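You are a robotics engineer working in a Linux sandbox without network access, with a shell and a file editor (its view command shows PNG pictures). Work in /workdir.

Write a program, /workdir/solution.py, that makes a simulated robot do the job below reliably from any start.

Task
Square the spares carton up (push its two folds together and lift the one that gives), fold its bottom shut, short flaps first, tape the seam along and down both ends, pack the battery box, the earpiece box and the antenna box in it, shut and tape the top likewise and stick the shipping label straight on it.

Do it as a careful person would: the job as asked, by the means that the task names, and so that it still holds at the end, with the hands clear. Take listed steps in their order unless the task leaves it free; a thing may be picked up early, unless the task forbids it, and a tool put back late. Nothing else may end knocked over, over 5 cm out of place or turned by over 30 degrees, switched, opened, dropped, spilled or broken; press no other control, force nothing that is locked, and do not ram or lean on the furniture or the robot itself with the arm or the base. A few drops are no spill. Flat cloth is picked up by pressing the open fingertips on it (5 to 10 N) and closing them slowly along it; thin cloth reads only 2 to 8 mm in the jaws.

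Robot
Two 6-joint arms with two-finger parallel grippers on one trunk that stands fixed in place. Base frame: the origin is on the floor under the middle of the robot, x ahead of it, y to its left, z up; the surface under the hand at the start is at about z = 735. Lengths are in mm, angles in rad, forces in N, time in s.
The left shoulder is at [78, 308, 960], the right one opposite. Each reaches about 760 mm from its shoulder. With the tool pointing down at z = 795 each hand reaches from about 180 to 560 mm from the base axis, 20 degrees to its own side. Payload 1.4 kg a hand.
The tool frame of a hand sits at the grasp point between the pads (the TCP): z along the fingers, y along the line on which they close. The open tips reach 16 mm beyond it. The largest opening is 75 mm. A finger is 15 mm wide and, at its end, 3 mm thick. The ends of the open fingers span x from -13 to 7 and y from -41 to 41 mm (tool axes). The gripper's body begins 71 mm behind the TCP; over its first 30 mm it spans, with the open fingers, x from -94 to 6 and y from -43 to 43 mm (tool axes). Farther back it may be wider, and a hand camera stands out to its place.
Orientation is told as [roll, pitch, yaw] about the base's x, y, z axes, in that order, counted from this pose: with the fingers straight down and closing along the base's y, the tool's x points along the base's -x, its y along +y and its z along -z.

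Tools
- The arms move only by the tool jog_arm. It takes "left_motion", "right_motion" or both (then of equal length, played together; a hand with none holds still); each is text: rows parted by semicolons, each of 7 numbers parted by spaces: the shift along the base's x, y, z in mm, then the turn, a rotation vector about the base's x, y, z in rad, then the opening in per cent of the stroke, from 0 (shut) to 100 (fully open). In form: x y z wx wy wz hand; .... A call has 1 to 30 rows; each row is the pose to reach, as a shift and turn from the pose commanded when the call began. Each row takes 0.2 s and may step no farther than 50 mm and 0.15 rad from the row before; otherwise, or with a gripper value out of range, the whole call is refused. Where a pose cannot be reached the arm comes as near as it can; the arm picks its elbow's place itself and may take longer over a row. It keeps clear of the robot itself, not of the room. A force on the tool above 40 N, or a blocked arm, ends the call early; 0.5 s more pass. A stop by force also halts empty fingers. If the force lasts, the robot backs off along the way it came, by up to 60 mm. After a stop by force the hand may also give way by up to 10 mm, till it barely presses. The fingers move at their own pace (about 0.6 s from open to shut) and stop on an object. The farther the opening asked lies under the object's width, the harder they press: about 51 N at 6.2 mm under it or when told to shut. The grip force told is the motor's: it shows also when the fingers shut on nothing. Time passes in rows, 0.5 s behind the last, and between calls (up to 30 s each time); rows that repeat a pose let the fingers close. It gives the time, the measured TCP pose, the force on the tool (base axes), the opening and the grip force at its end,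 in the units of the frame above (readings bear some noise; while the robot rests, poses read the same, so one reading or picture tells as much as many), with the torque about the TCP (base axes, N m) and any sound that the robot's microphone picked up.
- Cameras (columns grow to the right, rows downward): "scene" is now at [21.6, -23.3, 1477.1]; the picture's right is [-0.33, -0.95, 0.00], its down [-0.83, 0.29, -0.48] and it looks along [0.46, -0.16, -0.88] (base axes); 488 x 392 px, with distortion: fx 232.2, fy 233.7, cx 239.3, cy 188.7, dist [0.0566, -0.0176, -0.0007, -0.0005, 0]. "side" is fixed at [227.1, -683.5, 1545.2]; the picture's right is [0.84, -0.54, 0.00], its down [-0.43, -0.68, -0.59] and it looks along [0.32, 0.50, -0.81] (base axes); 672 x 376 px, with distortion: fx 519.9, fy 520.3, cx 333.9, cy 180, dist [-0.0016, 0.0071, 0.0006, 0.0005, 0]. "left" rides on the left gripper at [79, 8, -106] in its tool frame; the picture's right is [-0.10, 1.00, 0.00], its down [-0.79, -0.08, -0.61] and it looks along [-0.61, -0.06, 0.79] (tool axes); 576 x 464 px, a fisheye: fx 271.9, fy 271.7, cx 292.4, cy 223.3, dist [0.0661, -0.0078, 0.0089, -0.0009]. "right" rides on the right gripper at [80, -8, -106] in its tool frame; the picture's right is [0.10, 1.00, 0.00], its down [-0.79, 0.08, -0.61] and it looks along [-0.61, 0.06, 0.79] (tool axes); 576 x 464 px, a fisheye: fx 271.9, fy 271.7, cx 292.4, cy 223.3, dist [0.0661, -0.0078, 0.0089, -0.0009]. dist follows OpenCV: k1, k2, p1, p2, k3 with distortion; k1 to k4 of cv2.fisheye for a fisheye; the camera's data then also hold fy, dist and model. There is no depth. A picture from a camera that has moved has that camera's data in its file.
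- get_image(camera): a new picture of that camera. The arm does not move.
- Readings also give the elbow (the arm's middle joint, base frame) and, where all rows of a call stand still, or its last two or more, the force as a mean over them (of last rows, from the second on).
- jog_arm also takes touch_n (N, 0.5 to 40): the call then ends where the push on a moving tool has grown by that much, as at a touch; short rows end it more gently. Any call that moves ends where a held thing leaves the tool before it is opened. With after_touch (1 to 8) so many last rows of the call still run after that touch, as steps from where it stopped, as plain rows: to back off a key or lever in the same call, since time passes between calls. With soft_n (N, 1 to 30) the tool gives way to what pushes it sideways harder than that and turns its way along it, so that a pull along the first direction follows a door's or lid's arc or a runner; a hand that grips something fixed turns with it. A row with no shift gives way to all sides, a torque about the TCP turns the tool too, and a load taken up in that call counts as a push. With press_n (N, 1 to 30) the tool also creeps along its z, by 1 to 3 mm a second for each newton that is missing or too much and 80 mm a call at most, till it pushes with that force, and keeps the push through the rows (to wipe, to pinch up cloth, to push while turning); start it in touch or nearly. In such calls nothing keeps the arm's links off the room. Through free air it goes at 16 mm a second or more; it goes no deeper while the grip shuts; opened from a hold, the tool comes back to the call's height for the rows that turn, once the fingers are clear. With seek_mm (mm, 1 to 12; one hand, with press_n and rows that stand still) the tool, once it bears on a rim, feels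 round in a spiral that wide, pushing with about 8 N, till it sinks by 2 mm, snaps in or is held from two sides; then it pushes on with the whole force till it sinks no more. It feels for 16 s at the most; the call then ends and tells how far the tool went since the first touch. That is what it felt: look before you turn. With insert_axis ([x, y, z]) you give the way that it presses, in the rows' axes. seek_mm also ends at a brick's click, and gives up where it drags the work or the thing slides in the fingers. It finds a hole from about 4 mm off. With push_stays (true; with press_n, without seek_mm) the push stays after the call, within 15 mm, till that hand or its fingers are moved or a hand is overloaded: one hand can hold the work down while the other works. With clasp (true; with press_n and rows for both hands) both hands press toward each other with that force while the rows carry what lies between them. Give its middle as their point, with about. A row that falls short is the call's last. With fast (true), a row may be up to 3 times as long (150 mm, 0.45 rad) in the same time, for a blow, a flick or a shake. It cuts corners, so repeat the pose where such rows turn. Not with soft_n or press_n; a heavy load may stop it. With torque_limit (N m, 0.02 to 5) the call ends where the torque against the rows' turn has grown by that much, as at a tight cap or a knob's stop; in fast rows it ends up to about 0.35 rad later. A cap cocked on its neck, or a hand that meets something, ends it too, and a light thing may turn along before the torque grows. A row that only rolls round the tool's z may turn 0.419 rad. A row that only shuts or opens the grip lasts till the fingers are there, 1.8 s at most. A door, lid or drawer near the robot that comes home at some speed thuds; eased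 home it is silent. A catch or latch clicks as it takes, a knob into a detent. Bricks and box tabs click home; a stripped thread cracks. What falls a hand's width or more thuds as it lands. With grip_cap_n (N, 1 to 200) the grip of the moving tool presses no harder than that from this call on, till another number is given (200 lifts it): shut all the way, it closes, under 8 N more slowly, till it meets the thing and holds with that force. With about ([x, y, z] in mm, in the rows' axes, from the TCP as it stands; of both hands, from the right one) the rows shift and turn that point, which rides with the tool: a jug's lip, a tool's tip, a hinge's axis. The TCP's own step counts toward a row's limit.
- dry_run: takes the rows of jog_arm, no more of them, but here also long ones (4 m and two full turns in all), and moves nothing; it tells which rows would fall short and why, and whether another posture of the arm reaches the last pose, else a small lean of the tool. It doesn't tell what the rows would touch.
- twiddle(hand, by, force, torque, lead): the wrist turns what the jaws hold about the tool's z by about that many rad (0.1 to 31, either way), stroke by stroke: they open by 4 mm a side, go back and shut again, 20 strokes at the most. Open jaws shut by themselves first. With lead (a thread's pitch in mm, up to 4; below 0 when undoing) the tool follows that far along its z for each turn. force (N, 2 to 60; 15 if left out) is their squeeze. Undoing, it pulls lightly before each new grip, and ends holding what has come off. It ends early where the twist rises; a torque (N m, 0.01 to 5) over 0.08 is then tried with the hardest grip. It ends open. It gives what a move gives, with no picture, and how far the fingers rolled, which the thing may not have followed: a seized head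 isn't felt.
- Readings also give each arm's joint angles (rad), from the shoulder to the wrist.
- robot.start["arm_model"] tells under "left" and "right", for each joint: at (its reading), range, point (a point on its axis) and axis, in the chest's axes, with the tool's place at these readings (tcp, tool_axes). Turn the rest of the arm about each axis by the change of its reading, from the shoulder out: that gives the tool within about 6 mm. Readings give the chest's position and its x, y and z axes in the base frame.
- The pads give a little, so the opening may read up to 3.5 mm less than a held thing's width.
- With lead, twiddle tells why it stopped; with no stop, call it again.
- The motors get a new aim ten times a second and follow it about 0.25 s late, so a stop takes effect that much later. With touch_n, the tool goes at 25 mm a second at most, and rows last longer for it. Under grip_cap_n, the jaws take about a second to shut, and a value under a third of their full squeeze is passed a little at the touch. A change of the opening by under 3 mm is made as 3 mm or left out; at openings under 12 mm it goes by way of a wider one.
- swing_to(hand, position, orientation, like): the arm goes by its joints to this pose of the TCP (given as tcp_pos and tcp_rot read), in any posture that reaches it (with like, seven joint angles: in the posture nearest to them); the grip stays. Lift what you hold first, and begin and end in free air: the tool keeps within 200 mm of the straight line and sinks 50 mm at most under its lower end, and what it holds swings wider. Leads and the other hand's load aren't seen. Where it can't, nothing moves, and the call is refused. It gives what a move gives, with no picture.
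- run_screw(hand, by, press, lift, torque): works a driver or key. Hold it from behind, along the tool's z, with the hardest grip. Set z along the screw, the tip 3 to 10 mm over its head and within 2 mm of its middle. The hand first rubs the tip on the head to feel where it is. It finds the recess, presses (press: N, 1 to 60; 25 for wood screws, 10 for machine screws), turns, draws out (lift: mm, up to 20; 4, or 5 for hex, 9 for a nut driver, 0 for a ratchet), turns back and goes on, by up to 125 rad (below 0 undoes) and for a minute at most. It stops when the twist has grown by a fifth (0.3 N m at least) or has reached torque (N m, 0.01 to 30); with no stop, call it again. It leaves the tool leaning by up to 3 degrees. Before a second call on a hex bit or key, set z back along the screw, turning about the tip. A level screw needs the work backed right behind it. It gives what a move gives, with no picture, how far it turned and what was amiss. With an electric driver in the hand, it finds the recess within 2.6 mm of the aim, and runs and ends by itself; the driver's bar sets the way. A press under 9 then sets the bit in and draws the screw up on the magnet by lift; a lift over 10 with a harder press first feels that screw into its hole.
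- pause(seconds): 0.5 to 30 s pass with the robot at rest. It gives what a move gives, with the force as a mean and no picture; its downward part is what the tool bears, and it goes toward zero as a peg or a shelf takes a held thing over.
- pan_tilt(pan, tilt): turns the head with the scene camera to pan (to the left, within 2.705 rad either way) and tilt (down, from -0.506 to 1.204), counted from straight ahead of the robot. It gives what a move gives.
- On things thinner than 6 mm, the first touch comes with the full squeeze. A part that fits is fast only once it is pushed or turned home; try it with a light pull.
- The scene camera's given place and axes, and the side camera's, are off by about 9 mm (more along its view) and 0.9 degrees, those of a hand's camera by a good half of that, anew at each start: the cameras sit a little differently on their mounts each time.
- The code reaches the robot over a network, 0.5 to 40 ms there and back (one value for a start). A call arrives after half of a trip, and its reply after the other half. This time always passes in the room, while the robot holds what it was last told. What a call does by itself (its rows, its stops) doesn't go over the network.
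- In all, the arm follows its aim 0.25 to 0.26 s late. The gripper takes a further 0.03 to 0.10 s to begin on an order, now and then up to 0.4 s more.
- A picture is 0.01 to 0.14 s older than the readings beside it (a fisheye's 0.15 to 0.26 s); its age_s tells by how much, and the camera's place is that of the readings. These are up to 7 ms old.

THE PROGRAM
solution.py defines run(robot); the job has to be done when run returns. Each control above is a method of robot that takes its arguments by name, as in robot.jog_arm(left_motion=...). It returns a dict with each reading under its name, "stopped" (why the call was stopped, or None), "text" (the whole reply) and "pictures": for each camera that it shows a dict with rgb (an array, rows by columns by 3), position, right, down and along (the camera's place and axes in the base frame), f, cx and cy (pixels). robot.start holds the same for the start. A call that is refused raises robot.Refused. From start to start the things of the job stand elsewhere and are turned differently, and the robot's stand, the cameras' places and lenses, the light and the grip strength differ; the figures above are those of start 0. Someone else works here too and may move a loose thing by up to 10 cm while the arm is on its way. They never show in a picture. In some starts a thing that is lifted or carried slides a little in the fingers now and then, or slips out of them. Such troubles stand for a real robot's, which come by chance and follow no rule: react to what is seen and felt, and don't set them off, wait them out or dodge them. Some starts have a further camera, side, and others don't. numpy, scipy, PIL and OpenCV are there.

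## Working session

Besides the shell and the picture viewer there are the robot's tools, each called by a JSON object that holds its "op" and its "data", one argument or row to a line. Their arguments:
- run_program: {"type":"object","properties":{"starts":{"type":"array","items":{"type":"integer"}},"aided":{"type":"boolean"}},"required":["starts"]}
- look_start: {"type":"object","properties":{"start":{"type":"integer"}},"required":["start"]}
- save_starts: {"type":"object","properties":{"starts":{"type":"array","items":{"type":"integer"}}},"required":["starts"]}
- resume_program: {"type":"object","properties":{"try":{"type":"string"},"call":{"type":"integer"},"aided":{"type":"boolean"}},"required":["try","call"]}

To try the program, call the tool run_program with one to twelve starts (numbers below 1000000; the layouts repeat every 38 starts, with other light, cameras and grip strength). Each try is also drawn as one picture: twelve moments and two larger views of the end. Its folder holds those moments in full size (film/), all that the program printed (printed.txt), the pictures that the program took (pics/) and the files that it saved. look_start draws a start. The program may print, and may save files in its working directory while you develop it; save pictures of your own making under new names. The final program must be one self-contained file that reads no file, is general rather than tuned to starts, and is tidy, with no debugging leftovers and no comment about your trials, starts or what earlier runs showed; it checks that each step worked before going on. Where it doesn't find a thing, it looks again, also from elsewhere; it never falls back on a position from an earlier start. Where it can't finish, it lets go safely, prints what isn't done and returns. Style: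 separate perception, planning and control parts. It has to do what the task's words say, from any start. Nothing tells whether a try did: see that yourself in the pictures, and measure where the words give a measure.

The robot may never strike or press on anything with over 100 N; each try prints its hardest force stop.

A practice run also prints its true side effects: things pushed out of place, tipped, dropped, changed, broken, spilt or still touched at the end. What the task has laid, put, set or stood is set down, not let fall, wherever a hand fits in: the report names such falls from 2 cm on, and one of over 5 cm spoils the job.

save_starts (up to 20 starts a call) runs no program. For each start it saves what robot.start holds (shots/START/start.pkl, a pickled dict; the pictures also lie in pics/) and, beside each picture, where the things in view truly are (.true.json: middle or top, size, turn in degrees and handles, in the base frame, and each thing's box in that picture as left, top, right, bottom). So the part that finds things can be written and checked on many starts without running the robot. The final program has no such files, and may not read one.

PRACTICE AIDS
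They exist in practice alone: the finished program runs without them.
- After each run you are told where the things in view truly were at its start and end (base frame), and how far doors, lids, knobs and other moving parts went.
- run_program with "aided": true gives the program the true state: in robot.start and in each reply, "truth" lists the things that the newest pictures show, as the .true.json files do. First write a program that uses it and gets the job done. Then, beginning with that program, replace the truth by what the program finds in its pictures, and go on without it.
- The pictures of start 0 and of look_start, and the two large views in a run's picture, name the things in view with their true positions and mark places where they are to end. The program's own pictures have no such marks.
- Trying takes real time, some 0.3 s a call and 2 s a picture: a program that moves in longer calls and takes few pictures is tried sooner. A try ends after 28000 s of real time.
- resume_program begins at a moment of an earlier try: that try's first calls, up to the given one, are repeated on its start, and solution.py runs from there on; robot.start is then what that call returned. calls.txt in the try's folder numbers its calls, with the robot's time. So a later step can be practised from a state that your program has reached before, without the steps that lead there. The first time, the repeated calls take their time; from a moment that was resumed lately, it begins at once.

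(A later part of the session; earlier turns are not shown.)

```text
truly, at the start (base frame, mm): spares carton middle [488.0, -232.0, 737.0], turned -110.0 degrees; battery box middle [403.0, 66.0, 749.0], turned 146.0 degrees; spares carton inside top [446.0, -216.0, 823.0], turned -110.0 degrees; earpiece box middle [523.0, 9.0, 751.0], turned -160.0 degrees; antenna box middle [650.0, 102.0, 748.0], turned -4.0 degrees; shipping label middle [654.0, -9.0, 810.0], turned -105.0 degrees; spares carton front bottom flap middle [400.0, -199.0, 737.0], turned to 0.0 degrees (shut 90.0, open 0.0); spares carton left bottom flap middle [415.0, -168.0, 744.0], turned to 0.0 degrees (shut 90.0, open 0.0); spares carton left wall middle [500.0, -199.0, 744.0], turned to 2.0 degrees (shut 90.0, open 0.0); spares carton back bottom flap middle [341.0, -359.0, 747.0], turned to 0.0 degrees (shut 90.0, open 0.0); spares carton back wall middle [429.0, -391.0, 747.0], turned to 178.0 degrees (shut 90.0, open 0.0); spares carton right bottom flap middle [332.0, -393.0, 740.0], turned to -0.0 degrees (shut 90.0, open 0.0); spares carton left top flap middle [584.0, -230.0, 744.0], turned to 0.0 degrees (shut 90.0, open 0.0); spares carton front top flap middle [576.0, -264.0, 737.0], turned to 0.0 degrees (shut 90.0, open 0.0); spares carton back top flap middle [517.0, -424.0, 747.0], turned to 0.0 degrees (shut 90.0, open 0.0); label feeder middle [679.0, -16.0, 772.0], turned -105.0 degrees
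truly, at the end (base frame, mm): spares carton middle [488.0, -232.0, 737.0], turned -110.0 degrees; battery box middle [403.0, 66.0, 749.0], turned 146.0 degrees; spares carton inside top [446.0, -216.0, 823.0], turned -110.0 degrees; earpiece box middle [523.0, 9.0, 751.0], turned -160.0 degrees; antenna box middle [650.0, 102.0, 748.0], turned -4.0 degrees; shipping label middle [654.0, -9.0, 810.0], turned -105.0 degrees; spares carton right bottom flap middle [332.0, -393.0, 740.0], turned to -0.0 degrees (shut 90.0, open 0.0); spares carton right wall middle [416.0, -424.0, 740.0], turned to 2.0 degrees (shut 90.0, open 0.0); spares carton back bottom flap middle [341.0, -359.0, 747.0], turned to 0.0 degrees (shut 90.0, open 0.0); spares carton back wall middle [429.0, -391.0, 747.0], turned to 178.0 degrees (shut 90.0, open 0.0); spares carton back top flap middle [517.0, -424.0, 747.0], turned to 0.0 degrees (shut 90.0, open 0.0); red tape gun middle [595.0, -555.0, 764.0], turned 9.0 degrees; spares carton front bottom flap middle [400.0, -199.0, 737.0], turned to 0.0 degrees (shut 90.0, open 0.0)
truly, parts that move: spares carton front bottom flap turns from 90 (shut) to 0 (open) degrees: 0 at the start, 0 to 0 on the way, 0 at the end; spares carton left bottom flap turns from 90 (shut) to 0 (open) degrees: 0 at the start, 0 to 0 on the way, 0 at the end; spares carton left wall turns from 90 (shut) to 0 (open) degrees: 2 at the start, 2 to 2 on the way, 2 at the end; spares carton back bottom flap turns from 90 (shut) to 0 (open) degrees: 0 at the start, 0 to 0 on the way, 0 at the end; spares carton back wall turns from 90 (shut) to 0 (open) degrees: 178 at the start, 178 to 178 on the way, 178 at the end; spares carton right bottom flap turns from 90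 (shut) to 0 (open) degrees: -0 at the start, -0 to -0 on the way, -0 at the end; spares carton left top flap turns from 90 (shut) to 0 (open) degrees: 0 at the start, 0 to 0 on the way, 0 at the end; spares carton front top flap turns from 90 (shut) to 0 (open) degrees: 0 at the start, 0 to 0 on the way, 0 at the end

start 3016: the program ran to its end; ended at 1068 s after 546 calls; force stops 0; side effects: none; picture: runs/129_start3016/film.png
truly, at the start (base frame, mm): spares carton middle [450.0, -95.0, 737.0], turned -90.0 degrees; battery box middle [361.0, 78.0, 749.0], turned -26.0 degrees; spares carton inside top [405.0, -95.0, 823.0], turned -90.0 degrees; earpiece box middle [301.0, 179.0, 751.0], turned 46.0 degrees; antenna box middle [401.0, 253.0, 748.0], turned -83.0 degrees; shipping label middle [600.0, 150.0, 810.0], turned -90.0 degrees; spares carton front bottom flap middle [356.0, -95.0, 737.0], turned to 0.0 degrees (shut 90.0, open 0.0); spares carton left bottom flap middle [360.0, -60.0, 744.0], turned to 0.0 degrees (shut 90.0, open 0.0); spares carton left wall middle [450.0, -60.0, 744.0], turned to 2.0 degrees (shut 90.0, open 0.0); spares carton back bottom flap middle [356.0, -265.0, 747.0], turned to 0.0 degrees (shut 90.0, open 0.0); spares carton back wall middle [450.0, -265.0, 747.0], turned to 178.0 degrees (shut 90.0, open 0.0); spares carton left top flap middle [540.0, -60.0, 744.0], turned to 0.0 degrees (shut 90.0, open 0.0); spares carton front top flap middle [544.0, -95.0, 737.0], turned to 0.0 degrees (shut 90.0, open 0.0); spares carton back top flap middle [544.0, -265.0, 747.0], turned to 0.0 degrees (shut 90.0, open 0.0); label feeder middle [626.0, 150.0, 772.0], turned -90.0 degrees
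truly, at the end (base frame, mm): spares carton middle [541.0, -90.0, 787.0], turned -43.0 degrees; battery box middle [446.0, -201.0, 755.0], turned -43.0 degrees; spares carton inside top [481.0, -153.0, 743.0], turned -43.0 degrees; earpiece box middle [535.0, -122.0, 757.0], turned -43.0 degrees; antenna box middle [474.0, -152.0, 755.0], turned -40.0 degrees; shipping label middle [513.0, -120.0, 840.0], turned -133.0 degrees; red tape gun middle [466.0, -520.0, 764.0], turned 12.0 degrees; spares carton back wall middle [420.0, -215.0, 787.0], turned to 89.5 degrees (shut 90.0, open 0.0); spares carton back top flap middle [450.0, -184.0, 838.0], turned to 90.2 degrees (shut 90.0, open 0.0); label feeder middle [626.0, 150.0, 772.0], turned -90.0 degrees; spares carton right top flap middle [538.0, -206.0, 833.0], turned to 91.2 degrees (shut 90.0, open 0.0)
truly, parts that move: spares carton front bottom flap turns from 90 (shut) to 0 (open) degrees: 0 at the start, -0.2 to 90.3 on the way, 90 at the end; spares carton left bottom flap turns from 90 (shut) to 0 (open) degrees: 0 at the start, -1.5 to 146.9 on the way, 89.7 at the end; spares carton left wall turns from 90 (shut) to 0 (open) degrees: 2 at the start, 2 to 135 on the way, 90.5 at the end; spares carton back bottom flap turns from 90 (shut) to 0 (open) degrees: 0 at the start, -8.8 to 90.3 on the way, 90 at the end; spares carton back wall turns from 90 (shut) to 0 (open) degrees: 178 at the start, 45 to 178 on the way, 89.5 at the end; spares carton left top flap turns from 90 (shut) to 0 (open) degrees: 0 at the start, 0 to 147.7 on the way, 90.7 at the end; spares carton front top flap turns from 90 (shut) to 0 (open) degrees: 0 at the start, -2.9 to 90.3 on the way, 90.3 at the end; spares carton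 back top flap turns from 90 (shut) to 0 (open) degrees: 0 at the start, -3 to 90.3 on the way, 90.2 at the end

start 3017: the program ran to its end; ended at 1068 s after 565 calls; force stops 0; side effects: none; picture: runs/129_start3017/film.png
truly, at the start (base frame, mm): spares carton middle [408.0, -106.0, 737.0], turned -5.0 degrees; battery box middle [398.0, 149.0, 749.0], turned -104.0 degrees; spares carton inside top [404.0, -151.0, 823.0], turned -5.0 degrees; earpiece box middle [457.0, 266.0, 751.0], turned 28.0 degrees; antenna box middle [347.0, 302.0, 748.0], turned 59.0 degrees; shipping label middle [592.0, 280.0, 810.0], turned -105.0 degrees; spares carton left wall middle [373.0, -103.0, 744.0], turned to 2.0 degrees (shut 90.0, open 0.0); spares carton left top flap middle [380.0, -14.0, 744.0], turned to 0.0 degrees (shut 90.0, open 0.0); spares carton front top flap middle [416.0, -13.0, 737.0], turned to 0.0 degrees (shut 90.0, open 0.0); spares carton left bottom flap middle [365.0, -193.0, 744.0], turned to 0.0 degrees (shut 90.0, open 0.0); spares carton front bottom flap middle [400.0, -200.0, 737.0], turned to 0.0 degrees (shut 90.0, open 0.0); label feeder middle [617.0, 274.0, 772.0], turned -105.0 degrees; spares carton back wall middle [577.0, -120.0, 747.0], turned to 178.0 degrees (shut 90.0, open 0.0); spares carton back top flap middle [585.0, -27.0, 747.0], turned to 0.0 degrees (shut 90.0, open 0.0); spares carton back bottom flap middle [569.0, -214.0, 747.0], turned to 0.0 degrees (shut 90.0, open 0.0); spares carton right bottom flap middle [605.0, -213.0, 740.0], turned to -0.0 degrees (shut 90.0, open 0.0)
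truly, at the end (base frame, mm): spares carton middle [543.0, -84.0, 787.0], turned -43.0 degrees; battery box middle [448.0, -193.0, 755.0], turned -44.0 degrees; spares carton inside top [485.0, -148.0, 743.0], turned -43.0 degrees; earpiece box middle [528.0, -111.0, 757.0], turned -37.0 degrees; antenna box middle [475.0, -149.0, 755.0], turned -41.0 degrees; shipping label middle [506.0, -112.0, 840.0], turned -132.0 degrees; red tape gun middle [486.0, -388.0, 764.0], turned 10.0 degrees; label feeder middle [617.0, 274.0, 772.0], turned -105.0 degrees; spares carton back wall middle [421.0, -207.0, 787.0], turned to 87.9 degrees (shut 90.0, open 0.0); spares carton back top flap middle [451.0, -176.0, 838.0], turned to 90.2 degrees (shut 90.0, open 0.0)
truly, parts that move: spares carton left wall turns from 90 (shut) to 0 (open) degrees: 2 at the start, 2 to 134.9 on the way, 92.1 at the end; spares carton left top flap turns from 90 (shut) to 0 (open) degrees: 0 at the start, 0 to 147.4 on the way, 90 at the end; spares carton front top flap turns from 90 (shut) to 0 (open) degrees: 0 at the start, -2.6 to 90.3 on the way, 90.3 at the end; spares carton left bottom flap turns from 90 (shut) to 0 (open) degrees: 0 at the start, 0 to 148 on the way, 89.7 at the end; spares carton front bottom flap turns from 90 (shut) to 0 (open) degrees: 0 at the start, -0.4 to 90.3 on the way, 90 at the end; spares carton back wall turns from 90 (shut) to 0 (open) degrees: 178 at the start, 45.1 to 178 on the way, 87.9 at the end; spares carton back top flap turns from 90 (shut) to 0 (open) degrees: 0 at the start, -2.5 to 90.3 on the way, 90.2 at the end; spares carton back bottom flap turns from 90 (shut) to 0 (open) degrees: 0 at the start, -10.6 to 90.3 on the way, 90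 at the end

start 3018: the program ran to its end; ended at 1077 s after 559 calls; force stops 0; side effects: none; picture: runs/129_start3018/film.png
truly, at the start (base frame, mm): spares carton middle [371.0, -128.0, 737.0], turned -64.0 degrees; battery box middle [467.0, 142.0, 749.0], turned -66.0 degrees; spares carton inside top [331.0, -148.0, 823.0], turned -64.0 degrees; earpiece box middle [465.0, 250.0, 751.0], turned -78.0 degrees; antenna box middle [334.0, 143.0, 748.0], turned 19.0 degrees; shipping label middle [638.0, 123.0, 810.0], turned -70.0 degrees; spares carton left wall middle [355.0, -96.0, 744.0], turned to 2.0 degrees (shut 90.0, open 0.0); spares carton left bottom flap middle [274.0, -136.0, 744.0], turned to 0.0 degrees (shut 90.0, open 0.0); spares carton front bottom flap middle [287.0, -170.0, 737.0], turned to 0.0 degrees (shut 90.0, open 0.0); spares carton left top flap middle [435.0, -56.0, 744.0], turned to 0.0 degrees (shut 90.0, open 0.0); spares carton front top flap middle [454.0, -86.0, 737.0], turned to 0.0 degrees (shut 90.0, open 0.0); spares carton back wall middle [446.0, -280.0, 747.0], turned to 178.0 degrees (shut 90.0, open 0.0); spares carton back bottom flap middle [362.0, -322.0, 747.0], turned to 0.0 degrees (shut 90.0, open 0.0); spares carton back top flap middle [530.0, -238.0, 747.0], turned to 0.0 degrees (shut 90.0, open 0.0); spares carton right bottom flap middle [381.0, -351.0, 740.0], turned to -0.0 degrees (shut 90.0, open 0.0); red tape gun middle [530.0, -481.0, 764.0], turned 3.0 degrees
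truly, at the end (base frame, mm): spares carton middle [553.0, -98.0, 787.0], turned -44.0 degrees; battery box middle [456.0, -207.0, 755.0], turned -44.0 degrees; spares carton inside top [493.0, -160.0, 743.0], turned -44.0 degrees; earpiece box middle [543.0, -125.0, 757.0], turned -44.0 degrees; antenna box middle [488.0, -157.0, 755.0], turned -42.0 degrees; shipping label middle [526.0, -119.0, 840.0], turned -135.0 degrees; red tape gun middle [531.0, -480.0, 764.0], turned 4.0 degrees; spares carton back wall middle [428.0, -219.0, 787.0], turned to 87.9 degrees (shut 90.0, open 0.0); spares carton back top flap middle [458.0, -187.0, 838.0], turned to 90.2 degrees (shut 90.0, open 0.0)
truly, parts that move: spares carton left wall turns from 90 (shut) to 0 (open) degrees: 2 at the start, 2 to 135 on the way, 92.1 at the end; spares carton left bottom flap turns from 90 (shut) to 0 (open) degrees: 0 at the start, -0.2 to 150.3 on the way, 89.7 at the end; spares carton front bottom flap turns from 90 (shut) to 0 (open) degrees: 0 at the start, -0.7 to 90.3 on the way, 90 at the end; spares carton left top flap turns from 90 (shut) to 0 (open) degrees: 0 at the start, 0 to 151.5 on the way, 92.3 at the end; spares carton front top flap turns from 90 (shut) to 0 (open) degrees: 0 at the start, -2.1 to 90.3 on the way, 90.3 at the end; spares carton back wall turns from 90 (shut) to 0 (open) degrees: 178 at the start, 45 to 178 on the way, 87.9 at the end; spares carton back bottom flap turns from 90 (shut) to 0 (open) degrees: 0 at the start, -10.5 to 90.3 on the way, 90 at the end; spares carton back top flap turns from 90 (shut) to 0 (open) degrees: 0 at the start, -3 to 90.3 on the way, 90.2 at the end
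Trouble: the earpiece box is not between the fingers.

start 3019: the program ran to its end; ended at 1084 s after 561 calls; force stops 0; side effects: none; picture: runs/129_start3019/film.png
truly, at the start (base frame, mm): spares carton middle [443.0, -152.0, 737.0], turned -105.0 degrees; battery box middle [332.0, 86.0, 749.0], turned -59.0 degrees; spares carton inside top [400.0, -140.0, 823.0], turned -105.0 degrees; earpiece box middle [467.0, 72.0, 751.0], turned -9.0 degrees; antenna box middle [459.0, 176.0, 748.0], turned -180.0 degrees; shipping label middle [628.0, 126.0, 810.0], turned -61.0 degrees; spares carton front bottom flap middle [353.0, -127.0, 737.0], turned to 0.0 degrees (shut 90.0, open 0.0); spares carton left bottom flap middle [366.0, -94.0, 744.0], turned to 0.0 degrees (shut 90.0, open 0.0); spares carton back bottom flap middle [308.0, -291.0, 747.0], turned to 0.0 degrees (shut 90.0, open 0.0); spares carton right bottom flap middle [302.0, -326.0, 740.0], turned to -0.0 degrees (shut 90.0, open 0.0); spares carton left wall middle [452.0, -118.0, 744.0], turned to 2.0 degrees (shut 90.0, open 0.0); spares carton back wall middle [398.0, -316.0, 747.0], turned to 178.0 degrees (shut 90.0, open 0.0); spares carton right wall middle [389.0, -350.0, 740.0], turned to 2.0 degrees (shut 90.0, open 0.0); spares carton left top flap middle [539.0, -142.0, 744.0], turned to 0.0 degrees (shut 90.0, open 0.0); spares carton front top flap middle [534.0, -177.0, 737.0], turned to 0.0 degrees (shut 90.0, open 0.0); spares carton back top flap middle [489.0, -341.0, 747.0], turned to 0.0 degrees (shut 90.0, open 0.0)
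truly, at the end (base frame, mm): spares carton middle [538.0, -108.0, 787.0], turned -44.0 degrees; battery box middle [446.0, -219.0, 755.0], turned -44.0 degrees; spares carton inside top [478.0, -170.0, 743.0], turned -44.0 degrees; earpiece box middle [530.0, -139.0, 757.0], turned -41.0 degrees; antenna box middle [469.0, -168.0, 755.0], turned 138.0 degrees; shipping label middle [512.0, -133.0, 840.0], turned -135.0 degrees; red tape gun middle [516.0, -513.0, 764.0], turned 19.0 degrees; spares carton back wall middle [419.0, -234.0, 787.0], turned to 90.9 degrees (shut 90.0, open 0.0); spares carton back top flap middle [449.0, -203.0, 838.0], turned to 90.2 degrees (shut 90.0, open 0.0); spares carton right top flap middle [535.0, -226.0, 834.0], turned to 90.0 degrees (shut 90.0, open 0.0); spares carton right wall middle [566.0, -256.0, 787.0], turned to 89.1 degrees (shut 90.0, open 0.0)
truly, parts that move: spares carton front bottom flap turns from 90 (shut) to 0 (open) degrees: 0 at the start, -0.2 to 90.3 on the way, 90 at the end; spares carton left bottom flap turns from 90 (shut) to 0 (open) degrees: 0 at the start, -0.4 to 146.8 on the way, 89.7 at the end; spares carton back bottom flap turns from 90 (shut) to 0 (open) degrees: 0 at the start, -11 to 90.3 on the way, 90 at the end; spares carton right bottom flap turns from 90 (shut) to 0 (open) degrees: -0 at the start, -0 to 144.1 on the way, 89.7 at the end; spares carton left wall turns from 90 (shut) to 0 (open) degrees: 2 at the start, 2 to 135 on the way, 89.1 at the end; spares carton back wall turns from 90 (shut) to 0 (open) degrees: 178 at the start, 45 to 178 on the way, 90.9 at the end; spares carton right wall turns from 90 (shut) to 0 (open) degrees: 2 at the start, 2 to 135 on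 the way, 89.1 at the end; spares carton left top flap turns from 90 (shut) to 0 (open) degrees: 0 at the start, 0 to 139.4 on the way, 90 at the end
Trouble: the earpiece box is not between the fingers.

start 3020: the program ran to its end; ended at 1365 s after 701 calls; force stops 0; side effects: none; picture: runs/129_start3020/film.png
truly, at the start (base frame, mm): spares carton middle [515.0, -261.0, 737.0], turned -92.0 degrees; battery box middle [454.0, -61.0, 749.0], turned -18.0 degrees; spares carton inside top [471.0, -259.0, 823.0], turned -92.0 degrees; earpiece box middle [604.0, -65.0, 751.0], turned -56.0 degrees; antenna box middle [442.0, 84.0, 748.0], turned 110.0 degrees; shipping label middle [718.0, 52.0, 810.0], turned -73.0 degrees; spares carton left bottom flap middle [426.0, -223.0, 744.0], turned to 0.0 degrees (shut 90.0, open 0.0); spares carton front bottom flap middle [421.0, -258.0, 737.0], turned to 0.0 degrees (shut 90.0, open 0.0); spares carton left wall middle [516.0, -226.0, 744.0], turned to 2.0 degrees (shut 90.0, open 0.0); spares carton back bottom flap middle [417.0, -428.0, 747.0], turned to 0.0 degrees (shut 90.0, open 0.0); spares carton back wall middle [510.0, -430.0, 747.0], turned to 178.0 degrees (shut 90.0, open 0.0); spares carton left top flap middle [606.0, -228.0, 744.0], turned to 0.0 degrees (shut 90.0, open 0.0); spares carton front top flap middle [609.0, -263.0, 737.0], turned to 0.0 degrees (shut 90.0, open 0.0); spares carton back top flap middle [604.0, -433.0, 747.0], turned to 0.0 degrees (shut 90.0, open 0.0); leaflet middle [814.0, -251.0, 868.0], turned -86.0 degrees
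truly, at the end (base frame, mm): spares carton middle [529.0, -121.0, 787.0], turned -37.0 degrees; battery box middle [455.0, -245.0, 755.0], turned -37.0 degrees; spares carton inside top [477.0, -190.0, 743.0], turned -37.0 degrees; earpiece box middle [519.0, -155.0, 757.0], turned -26.0 degrees; antenna box middle [465.0, -191.0, 755.0], turned 148.0 degrees; shipping label middle [497.0, -159.0, 840.0], turned -128.0 degrees; spares carton back wall middle [426.0, -261.0, 787.0], turned to 90.7 degrees (shut 90.0, open 0.0); spares carton back top flap middle [452.0, -226.0, 838.0], turned to 90.2 degrees (shut 90.0, open 0.0); spares carton right top flap middle [540.0, -239.0, 834.0], turned to 90.0 degrees (shut 90.0, open 0.0); red tape gun middle [623.0, -619.0, 764.0], turned 11.0 degrees; spares carton back bottom flap middle [452.0, -226.0, 737.0], turned to 90.0 degrees (shut 90.0, open 0.0); spares carton right wall middle [574.0, -265.0, 787.0], turned to 89.3 degrees (shut 90.0, open 0.0); spares carton left top flap middle [415.0, -143.0, 834.0], turned to 90.0 degrees (shut 90.0, open 0.0)
truly, parts that move: spares carton left bottom flap turns from 90 (shut) to 0 (open) degrees: 0 at the start, -0.8 to 143.5 on the way, 89.7 at the end; spares carton front bottom flap turns from 90 (shut) to 0 (open) degrees: 0 at the start, -0.2 to 90.3 on the way, 90 at the end; spares carton left wall turns from 90 (shut) to 0 (open) degrees: 2 at the start, 2 to 135 on the way, 89.3 at the end; spares carton back bottom flap turns from 90 (shut) to 0 (open) degrees: 0 at the start, -10 to 90.3 on the way, 90 at the end; spares carton back wall turns from 90 (shut) to 0 (open) degrees: 178 at the start, 45 to 178 on the way, 90.7 at the end; spares carton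 left top flap turns from 90 (shut) to 0 (open) degrees: 0 at the start, -1 to 139.4 on the way, 90 at the end; spares carton front top flap turns from 90 (shut) to 0 (open) degrees: 0 at the start, -4 to 90.3 on the way, 90.3 at the end; spares carton back top flap turns from 90 (shut) to 0 (open) degrees: 0 at the start, -2.2 to 90.3 on the way, 90.2 at the end
Trouble: the back flap does not give.

start 3021: the program ran to its end; ended at 721 s after 536 calls; force stops 0; side effects: ship carton left bottom is still touched; ship carton right bottom is still touched; picture: runs/129_start3021/film.png
truly, at the start (base frame, mm): spares carton middle [421.0, -137.0, 737.0], turned -84.0 degrees; battery box middle [276.0, 40.0, 749.0], turned -165.0 degrees; spares carton inside top [376.0, -142.0, 823.0], turned -84.0 degrees; earpiece box middle [465.0, 57.0, 751.0], turned 20.0 degrees; antenna box middle [415.0, 178.0, 748.0], turned -32.0 degrees; shipping label middle [576.0, 100.0, 810.0], turned -69.0 degrees; spares carton left bottom flap middle [327.0, -112.0, 744.0], turned to 0.0 degrees (shut 90.0, open 0.0); spares carton front bottom flap middle [327.0, -147.0, 737.0], turned to 0.0 degrees (shut 90.0, open 0.0); spares carton left wall middle [417.0, -102.0, 744.0], turned to 2.0 degrees (shut 90.0, open 0.0); spares carton back bottom flap middle [346.0, -316.0, 747.0], turned to 0.0 degrees (shut 90.0, open 0.0); spares carton left top flap middle [506.0, -92.0, 744.0], turned to 0.0 degrees (shut 90.0, open 0.0); spares carton front top flap middle [514.0, -127.0, 737.0], turned to 0.0 degrees (shut 90.0, open 0.0); spares carton back wall middle [439.0, -306.0, 747.0], turned to 178.0 degrees (shut 90.0, open 0.0); spares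 carton right bottom flap middle [353.0, -351.0, 740.0], turned to -0.0 degrees (shut 90.0, open 0.0); spares carton right wall middle [443.0, -341.0, 740.0], turned to 2.0 degrees (shut 90.0, open 0.0); label feeder middle [600.0, 110.0, 772.0], turned -69.0 degrees
truly, at the end (base frame, mm): spares carton middle [262.0, -636.0, 995.0], turned -10.0 degrees; battery box middle [265.0, 52.0, 749.0], turned -107.0 degrees; spares carton inside top [283.0, -551.0, 1037.0], turned -10.0 degrees; earpiece box middle [363.0, 110.0, 751.0], turned -40.0 degrees; antenna box middle [415.0, 178.0, 748.0], turned -32.0 degrees; shipping label middle [576.0, 100.0, 810.0], turned -69.0 degrees; spares carton right bottom flap middle [364.0, -564.0, 1010.0], turned to 111.6 degrees (shut 90.0, open 0.0); spares carton back wall middle [298.0, -466.0, 990.0], turned to 92.4 degrees (shut 90.0, open 0.0); spares carton right wall middle [398.0, -572.0, 973.0], turned to 87.6 degrees (shut 90.0, open 0.0); spares carton back bottom flap middle [313.0, -468.0, 1083.0], turned to 1.1 degrees (shut 90.0, open 0.0); spares carton back top flap middle [283.0, -466.0, 898.0], turned to 1.1 degrees (shut 90.0, open 0.0); spares carton front bottom flap middle [276.0, -637.0, 1088.0], turned to 0.0 degrees (shut 90.0, open 0.0); spares carton right top flap middle [384.0, -572.0, 885.0], turned to 0.0 degrees (shut 90.0, open 0.0); spares carton front top flap middle [247.0, -635.0, 902.0], turned to 0.1 degrees (shut 90.0, open 0.0); spares carton left wall middle [161.0, -530.0, 1012.0], turned to 87.6 degrees (shut 90.0, open 0.0); spares carton left bottom flap middle [174.0, -530.0, 1101.0], turned to -1.3 degrees (shut 90.0, open 0.0)
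truly, parts that move: spares carton left bottom flap turns from 90 (shut) to 0 (open) degrees: 0 at the start, -1.3 to 0 on the way, -1.3 at the end; spares carton front bottom flap turns from 90 (shut) to 0 (open) degrees: 0 at the start, 0 to 0 on the way, 0 at the end; spares carton left wall turns from 90 (shut) to 0 (open) degrees: 2 at the start, 2 to 135 on the way, 87.6 at the end; spares carton back bottom flap turns from 90 (shut) to 0 (open) degrees: 0 at the start, -11.7 to 1.2 on the way, 1.1 at the end; spares carton left top flap turns from 90 (shut) to 0 (open) degrees: 0 at the start, 0 to 0 on the way, 0 at the end; spares carton front top flap turns from 90 (shut) to 0 (open) degrees: 0 at the start, 0 to 1.4 on the way, 0.1 at the end; spares carton back wall turns from 90 (shut) to 0 (open) degrees: 178 at the start, 45 to 178 on the way, 92.4 at the end; spares carton right bottom flap turns from 90 (shut) to 0 (open) degrees: -0 at the start, -0 to 144.2 on the way, 111.6 at the end
Trouble: the carton was not found.
Trouble: the carton was not found.
Trouble: the carton was not found.
Trouble: the carton was not found.
Trouble: the carton was not found.
Trouble: the carton was not found.
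Trouble: the carton was not found.
Trouble: the carton was not found.
Trouble: the carton was not found.
Trouble: the carton was not found.
Trouble: the carton was not found.
Trouble: the carton was not found.
Trouble: the carton was not found.
Trouble: the carton was not found.
Trouble: the carton was not found.
Trouble: the carton was not found.
Trouble: the carton was not found.
Trouble: the carton was not found.
Trouble: the carton was not found.
Trouble: the carton was not found.
Trouble: the carton was not found.
Trouble: the carton was not found.
Trouble: the carton was not found.
Not done: fold the bottom shut; tape the bottom; turn the carton over; pack the boxes; fold the top shut; tape the top; stick the label on; put the tape gun back

start 3022: the program ran to its end; ended at 1122 s after 569 calls; force stops 0; side effects: none; picture: runs/129_start3022/film.png
truly, at the start (base frame, mm): spares carton middle [418.0, -142.0, 737.0], turned -83.0 degrees; battery box middle [487.0, 196.0, 749.0], turned 176.0 degrees; spares carton inside top [373.0, -147.0, 823.0], turned -83.0 degrees; earpiece box middle [366.0, 75.0, 751.0], turned 65.0 degrees; antenna box middle [625.0, 212.0, 748.0], turned 32.0 degrees; shipping label middle [578.0, 85.0, 810.0], turned -102.0 degrees; spares carton front bottom flap middle [324.0, -153.0, 737.0], turned to 0.0 degrees (shut 90.0, open 0.0); spares carton left bottom flap middle [324.0, -118.0, 744.0], turned to 0.0 degrees (shut 90.0, open 0.0); spares carton left wall middle [413.0, -107.0, 744.0], turned to 2.0 degrees (shut 90.0, open 0.0); spares carton back bottom flap middle [345.0, -322.0, 747.0], turned to 0.0 degrees (shut 90.0, open 0.0); spares carton back wall middle [439.0, -310.0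, 747.0], turned to 178.0 degrees (shut 90.0, open 0.0); spares carton left top flap middle [502.0, -96.0, 744.0], turned to 0.0 degrees (shut 90.0, open 0.0); spares carton front top flap middle [511.0, -130.0, 737.0], turned to 0.0 degrees (shut 90.0, open 0.0); spares carton right bottom flap middle [354.0, -356.0, 740.0], turned to -0.0 degrees (shut 90.0, open 0.0); spares carton right wall middle [443.0, -345.0, 740.0], turned to 2.0 degrees (shut 90.0, open 0.0); spares carton back top flap middle [532.0, -299.0, 747.0], turned to 0.0 degrees (shut 90.0, open 0.0)
truly, at the end (base frame, mm): spares carton middle [536.0, -104.0, 787.0], turned -43.0 degrees; battery box middle [448.0, -221.0, 755.0], turned 137.0 degrees; spares carton inside top [476.0, -167.0, 743.0], turned -43.0 degrees; earpiece box middle [530.0, -138.0, 757.0], turned 141.0 degrees; antenna box middle [478.0, -173.0, 755.0], turned -42.0 degrees; shipping label middle [510.0, -134.0, 840.0], turned -133.0 degrees; spares carton back wall middle [422.0, -235.0, 787.0], turned to 92.3 degrees (shut 90.0, open 0.0); spares carton back top flap middle [451.0, -203.0, 838.0], turned to 90.2 degrees (shut 90.0, open 0.0); red tape gun middle [632.0, -553.0, 764.0], turned 5.0 degrees; spares carton right top flap middle [535.0, -224.0, 834.0], turned to 90.7 degrees (shut 90.0, open 0.0); spares carton right wall middle [568.0, -252.0, 787.0], turned to 87.7 degrees (shut 90.0, open 0.0)
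truly, parts that move: spares carton front bottom flap turns from 90 (shut) to 0 (open) degrees: 0 at the start, -0.2 to 90.3 on the way, 90 at the end; spares carton left bottom flap turns from 90 (shut) to 0 (open) degrees: 0 at the start, -0.2 to 150.1 on the way, 89.7 at the end; spares carton left wall turns from 90 (shut) to 0 (open) degrees: 2 at the start, 2 to 135 on the way, 87.7 at the end; spares carton back bottom flap turns from 90 (shut) to 0 (open) degrees: 0 at the start, -11.9 to 90.3 on the way, 90 at the end; spares carton back wall turns from 90 (shut) to 0 (open) degrees: 178 at the start, 45 to 178 on the way, 92.3 at the end; spares carton left top flap turns from 90 (shut) to 0 (open) degrees: 0 at the start, 0 to 150.9 on the way, 91.9 at the end; spares carton front top flap turns from 90 (shut) to 0 (open) degrees: 0 at the start, -1.9 to 90.3 on the way, 90.3 at the end; spares carton right bottom flap turns from 90 (shut) to 0 (open) degrees: -0 at the start, -0 to 147.6 on the way, 89.7 at the end

start 3023: the program ran to its end; ended at 1138 s after 574 calls; force stops 0; side effects: none; picture: runs/129_start3023/film.png
truly, at the start (base frame, mm): spares carton middle [405.0, -264.0, 737.0], turned -59.0 degrees; battery box middle [372.0, 123.0, 749.0], turned 168.0 degrees; spares carton inside top [367.0, -287.0, 823.0], turned -59.0 degrees; earpiece box middle [294.0, -25.0, 751.0], turned -20.0 degrees; antenna box middle [491.0, -24.0, 748.0], turned 107.0 degrees; shipping label middle [626.0, 75.0, 810.0], turned -86.0 degrees; spares carton left bottom flap middle [310.0, -280.0, 744.0], turned to 0.0 degrees (shut 90.0, open 0.0); spares carton left wall middle [387.0, -234.0, 744.0], turned to 2.0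 degrees (shut 90.0, open 0.0); spares carton front bottom flap middle [325.0, -312.0, 737.0], turned to 0.0 degrees (shut 90.0, open 0.0); spares carton left top flap middle [464.0, -188.0, 744.0], turned to 0.0 degrees (shut 90.0, open 0.0); spares carton front top flap middle [486.0, -216.0, 737.0], turned to 0.0 degrees (shut 90.0, open 0.0); spares carton back bottom flap middle [412.0, -458.0, 747.0], turned to 0.0 degrees (shut 90.0, open 0.0); spares carton back wall middle [492.0, -410.0, 747.0], turned to 178.0 degrees (shut 90.0, open 0.0); spares carton back top flap middle [573.0, -362.0, 747.0], turned to 0.0 degrees (shut 90.0, open 0.0)
truly, at the end (base frame, mm): spares carton middle [542.0, -124.0, 787.0], turned -44.0 degrees; battery box middle [453.0, -239.0, 755.0], turned 135.0 degrees; spares carton inside top [482.0, -187.0, 743.0], turned -44.0 degrees; earpiece box middle [531.0, -155.0, 757.0], turned -38.0 degrees; antenna box middle [479.0, -188.0, 755.0], turned 137.0 degrees; shipping label middle [515.0, -153.0, 840.0], turned -135.0 degrees; red tape gun middle [514.0, -600.0, 764.0], turned 15.0 degrees; spares carton back wall middle [427.0, -254.0, 787.0], turned to 92.2 degrees (shut 90.0, open 0.0); spares carton back top flap middle [457.0, -223.0, 838.0], turned to 90.2 degrees (shut 90.0, open 0.0); spares carton right top flap middle [540.0, -244.0, 834.0], turned to 90.0 degrees (shut 90.0, open 0.0); spares carton right wall middle [573.0, -273.0, 787.0], turned to 87.8 degrees (shut 90.0, open 0.0); spares carton back bottom flap middle [457.0, -223.0, 737.0], turned to 90.0 degrees (shut 90.0, open 0.0)
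truly, parts that move: spares carton left bottom flap turns from 90 (shut) to 0 (open) degrees: 0 at the start, -1.1 to 147 on the way, 89.7 at the end; spares carton left wall turns from 90 (shut) to 0 (open) degrees: 2 at the start, 2 to 135 on the way, 87.8 at the end; spares carton front bottom flap turns from 90 (shut) to 0 (open) degrees: 0 at the start, -0.2 to 90.3 on the way, 90 at the end; spares carton left top flap turns from 90 (shut) to 0 (open) degrees: 0 at the start, 0 to 148.5 on the way, 90.3 at the end; spares carton front top flap turns from 90 (shut) to 0 (open) degrees: 0 at the start, -2.6 to 90.3 on the way, 90.3 at the end; spares carton back bottom flap turns from 90 (shut) to 0 (open) degrees: 0 at the start, -10.6 to 90.3 on the way, 90 at the end; spares carton back wall turns from 90 (shut) to 0 (open) degrees: 178 at the start, 45 to 178 on the way, 92.2 at the end; spares carton back top flap turns from 90 (shut) to 0 (open) degrees: 0 at the start, -2.5 to 90.3 on the way, 90.2 at the end
```

```bash
cd /workdir; ls -la runs/129_start3015 runs/129_start3015/pics; cat runs/129_start3015/printed.txt; cut -c1-200 runs/129_start3015/calls.txt; ls -la --time-style=full-iso runs/129_start3016/ | head; nproc; free -g
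```

```text
runs/129_start3015:
total 1228
drwxr-xr-x   4 agent agent    4096 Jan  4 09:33 .
drwxr-xr-x 302 agent agent   12288 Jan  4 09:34 ..
-rw-r--r--   1 agent agent     210 Jan  1  1970 calls.txt
drwxr-xr-x   2 agent agent    4096 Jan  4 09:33 film
-rw-r--r--   1 agent agent 1072698 Jan  1  1970 film.png
drwxr-xr-x   2 agent agent    4096 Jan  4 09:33 pics
-rw-r--r--   1 agent agent       0 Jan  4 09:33 printed.txt
-rw-r--r--   1 agent agent  154129 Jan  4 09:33 solution.py

runs/129_start3015/pics:
total 2944
drwxr-xr-x 2 agent agent   4096 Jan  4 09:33 .
drwxr-xr-x 4 agent agent   4096 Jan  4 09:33 ..
-rw-r--r-- 1 agent agent    274 Jan  1  1970 000_left.json
-rw-r--r-- 1 agent agent 364599 Jan  1  1970 000_left.png
-rw-r--r-- 1 agent agent    274 Jan  1  1970 000_right.json
-rw-r--r-- 1 agent agent 352878 Jan  1  1970 000_right.png
-rw-r--r-- 1 agent agent    276 Jan  1  1970 000_scene.json
-rw-r--r-- 1 agent agent 318867 Jan  1  1970 000_scene.png
-rw-r--r-- 1 agent agent    276 Jan  1  1970 000_side.json
-rw-r--r-- 1 agent agent 383740 Jan  1  1970 000_side.png
-rw-r--r-- 1 agent agent    274 Jan  1  1970 007_scene.json
-rw-r--r-- 1 agent agent 300970 Jan  1  1970 007_scene.png
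-rw-r--r-- 1 agent agent    274 Jan  1  1970 009_scene.json
-rw-r--r-- 1 agent agent 312474 Jan  1  1970 009_scene.png
-rw-r--r-- 1 agent agent    275 Jan  1  1970 011_scene.json
-rw-r--r-- 1 agent agent 303921 Jan  1  1970 011_scene.png
-rw-r--r-- 1 agent agent    275 Jan  1  1970 012_scene.json
-rw-r--r-- 1 agent agent 303886 Jan  1  1970 012_scene.png
-rw-r--r-- 1 agent agent    275 Jan  1  1970 013_scene.json
-rw-r--r-- 1 agent agent 303680 Jan  1  1970 013_scene.png
1 2.2 s jog_arm
2 2.9 s swing_to
3 4.1 s jog_arm
4 4.8 s swing_to
5 6.3 s pan_tilt
6 6.3 s get_image
7 7.8 s pan_tilt
8 7.9 s get_image
9 9.2 s pan_tilt
10 9.2 s get_image
11 9.3 s get_image
12 9.4 s get_image
total 1444
drwxr-xr-x   4 agent agent    4096 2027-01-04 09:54:01.133393128 +0000 .
drwxr-xr-x 302 agent agent   12288 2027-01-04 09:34:01.349349277 +0000 ..
-rw-r--r--   1 agent agent   11006 1970-01-01 00:00:00.000000000 +0000 calls.txt
drwxr-xr-x   2 agent agent    4096 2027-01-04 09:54:01.097393127 +0000 film
-rw-r--r--   1 agent agent 1274332 1970-01-01 00:00:00.000000000 +0000 film.png
drwxr-xr-x   2 agent agent   12288 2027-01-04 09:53:46.444856378 +0000 pics
-rw-r--r--   1 agent agent       0 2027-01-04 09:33:58.169349161 +0000 printed.txt
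-rw-r--r--   1 agent agent  154129 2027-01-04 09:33:57.863251403 +0000 solution.py
2
               total        used        free      shared  buff/cache   available
Mem:               3           0           3           0           0           3
Swap:              0           0           0
```

View /workdir/runs/129_start3021/film.png

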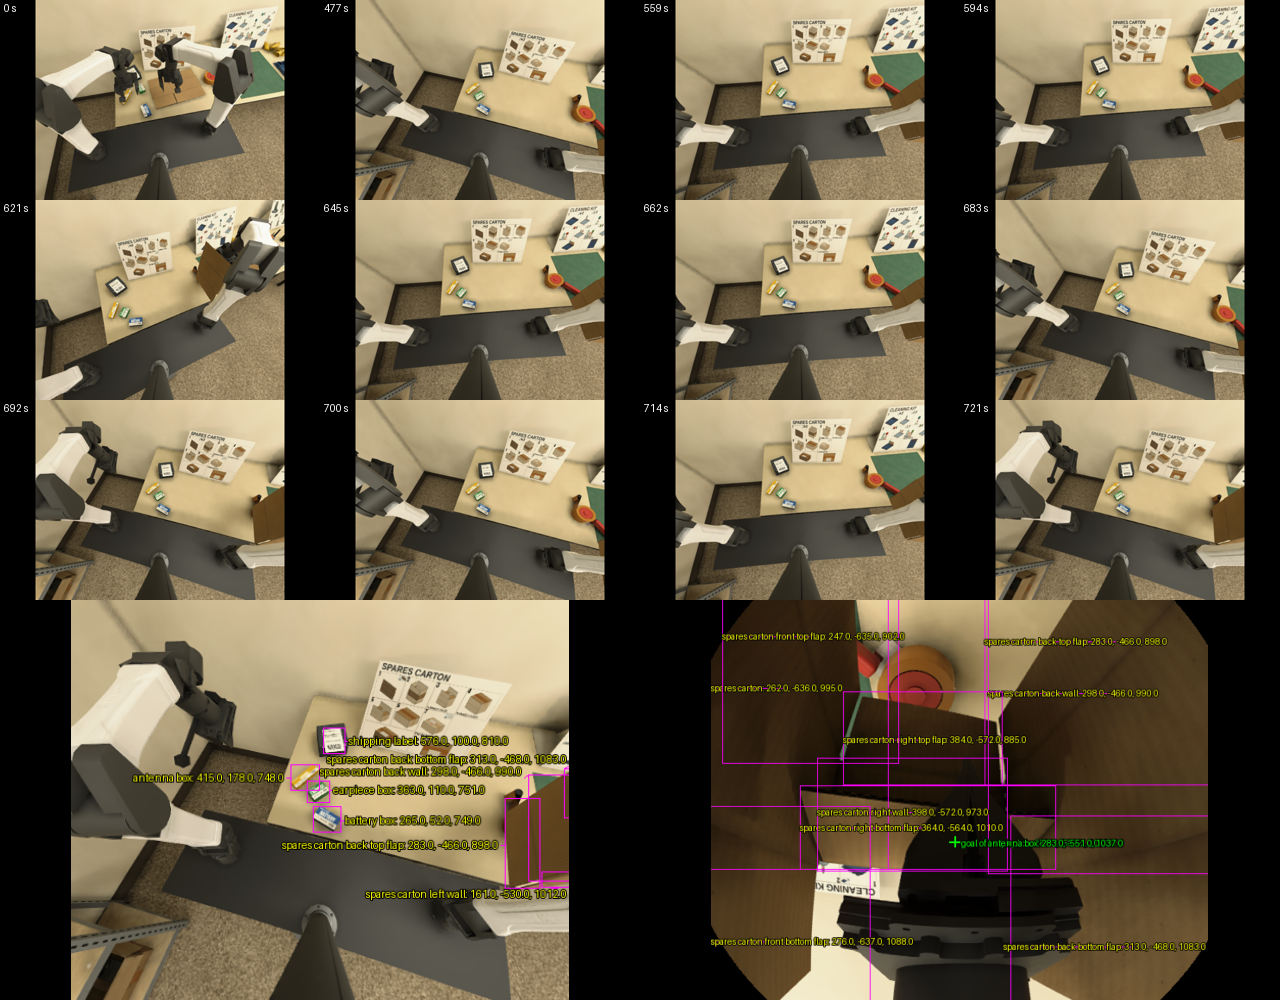

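```bash
cd /workdir && sed -n 1,145p src/job.py
```

```text
from eyes import *

# ======================================================================================================================
# The steps of the job
# ======================================================================================================================

FINGERTIPS = Load(TIP * EZ)
BOX_SQUEEZE = 22.0


def succeeds(action):
    try:
        action()
    except Failed as trouble:
        print(f'Trouble: {trouble}.')
        return False
    return True


class Job:
    """Each step looks first, and returns True if it finds its work done; else it does the next part of that work."""

    def __init__(self, robot):
        self.arms = Arms(robot)
        self.eyes = Eyes(robot, self.arms)
        self.things = self.arms.things
        self.layout = self.grip = self.grasp = self.gun_spot = self.carried = None
        self.unfolded, self.overfolded, self.packed, self.unchecked = set(), [], set(), None
        self.tries, self.effort, self.jammed = 0, 1.0, False
        self.misreading = -6.0                          # of the roller's height, as the gun gives in the fingers

    def plan(self):
        """What is to be done, the step that does it, and how many turns it may take."""
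        return [('look the table over', self.survey, 4),
                ('move the tape gun aside', lambda: self.move_gun(self.layout.aside), 8),
                ('square the carton up', self.square_up, 18),
                ('stand the carton on end', self.stand_up, 10),
                ('fold the bottom shut', self.fold_shut, 24),
                ('tape the bottom', self.tape, 14),
                ('turn the carton over', self.turn_over, 10),
                ('pack the boxes', self.pack, 20),
                ('fold the top shut', self.fold_shut, 24),
                ('tape the top', self.tape, 14),
                ('stick the label on', self.label, 9),
                ('put the tape gun back', lambda: self.move_gun(self.layout.back), 8)]

    def repeat(self, step, turns):
        self.tries = 0
        for _ in range(turns):
            try:
                if step():
                    return True
            except Failed as trouble:
                print(f'Trouble: {trouble}.')
                self.let_go()
        return False

    def let_go(self):
        """Frees both hands. What fails is tried once more after the rest."""
        parts = [self.arms.relax, partial(self.free, 'left'), partial(self.free, 'right')]
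        for part in [part for part in parts if not succeeds(part)]:
            succeeds(part)

    def free(self, hand):
        """A hand opens only once it has set down what it carries."""
        {'left': self.put_box_back, 'right': self.put_gun_back}[hand]()
        if not self.arms.at_rest(hand):
            self.arms.release(hand)
            self.arms.draw_back(hand)
            self.arms.rest([hand])

    def stand_clear(self):
        self.arms.rest()
        return True

    @property
    def carton(self):
        return self.things['carton']

    @property
    def table(self):
        return self.things['table']

    # Looking ----------------------------------------------------------------------------------------------------------

    def survey(self):
        if 'scene' not in self.eyes.mounts:
            self.eyes.calibrate_head()
        table = self.eyes.find('table', find_table)
        leaflet = self.eyes.search(lambda picture: find_leaflet(picture, table))
        if leaflet:
            self.things['leaflet'] = leaflet
        self.see_feeder()
        for hand in HANDS:
            if hand not in self.eyes.mounts:
                self.eyes.calibrate_arm(hand, self.see_flat)
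        fixed = self.arms.obstacles('table', 'gun', 'carton', *BOX_SIZES)
        self.layout = Layout(table, fixed, self.see_gun(), self.see_flat())
        self.see_boxes()
        return True

    def see_feeder(self):
        guess = Feeder(self.table.x + 350, self.table.y - 170, 0)
        return self.eyes.find('feeder', lambda picture: find_feeder(picture, guess, 200, self.table))

    def see_gun(self):
        guess = Gun(self.table.x + 210, self.table.y - 820, 0)
        return self.eyes.find('gun', lambda picture: find_gun(picture, guess, 200, range(-48, 97, 8), self.table))

    def see_flat(self):
        guess = Tube(self.table.x + 190, self.table.y - 430, -90)
        return self.eyes.find('carton', lambda picture: find_flat(picture, guess, 200, range(-180, 0, 6), self.table))

    def see_box(self, name):
        """A box as the head sees it; failing that, as behind the carton, the left hand looks down on it."""
        def finder(picture):
            box = find_box(picture, Box(self.table.x + 190, self.table.y - 190, 0, name), 300, self.table)
            return box if box and not is_hidden(picture, box, self.carton) else None

        box, last = self.eyes.search(finder), self.things.get(name)
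        if last and not box:
            outward = unit(EZ + 0.3 * unit(np.r_[last.xy - self.carton.xy, 0]))
            box = find_box(self.eyes.look_at('left', last.origin, outward, 330), last, 150, self.table)
        return self.eyes.note(name, box)

    def see_boxes(self):
        return [self.see_box(name) for name in BOX_SIZES if name not in self.packed]

    def see_carton(self, *guesses, turn=20):
        """The carton in the likeliest of these states, each given with its doubts."""
        return self.eyes.find('carton', lambda picture: find_likeliest(picture, guesses, turn, self.table))

    def see_lying(self):
        tube = self.carton
        angles = range(2, 107, 8) if tube.angle > 10 else [2]
        return self.see_carton(*[(replace(tube, angle=angle), {}) for angle in angles])

    def see_standing(self):
        doubts = {side: range(-15, 106, 10) for side in self.unfolded}
        self.unfolded = set()
        return self.see_carton((self.carton, doubts))

    # Moving things on the table ---------------------------------------------------------------------------------------

    def drag(self, ways, name, force):
```

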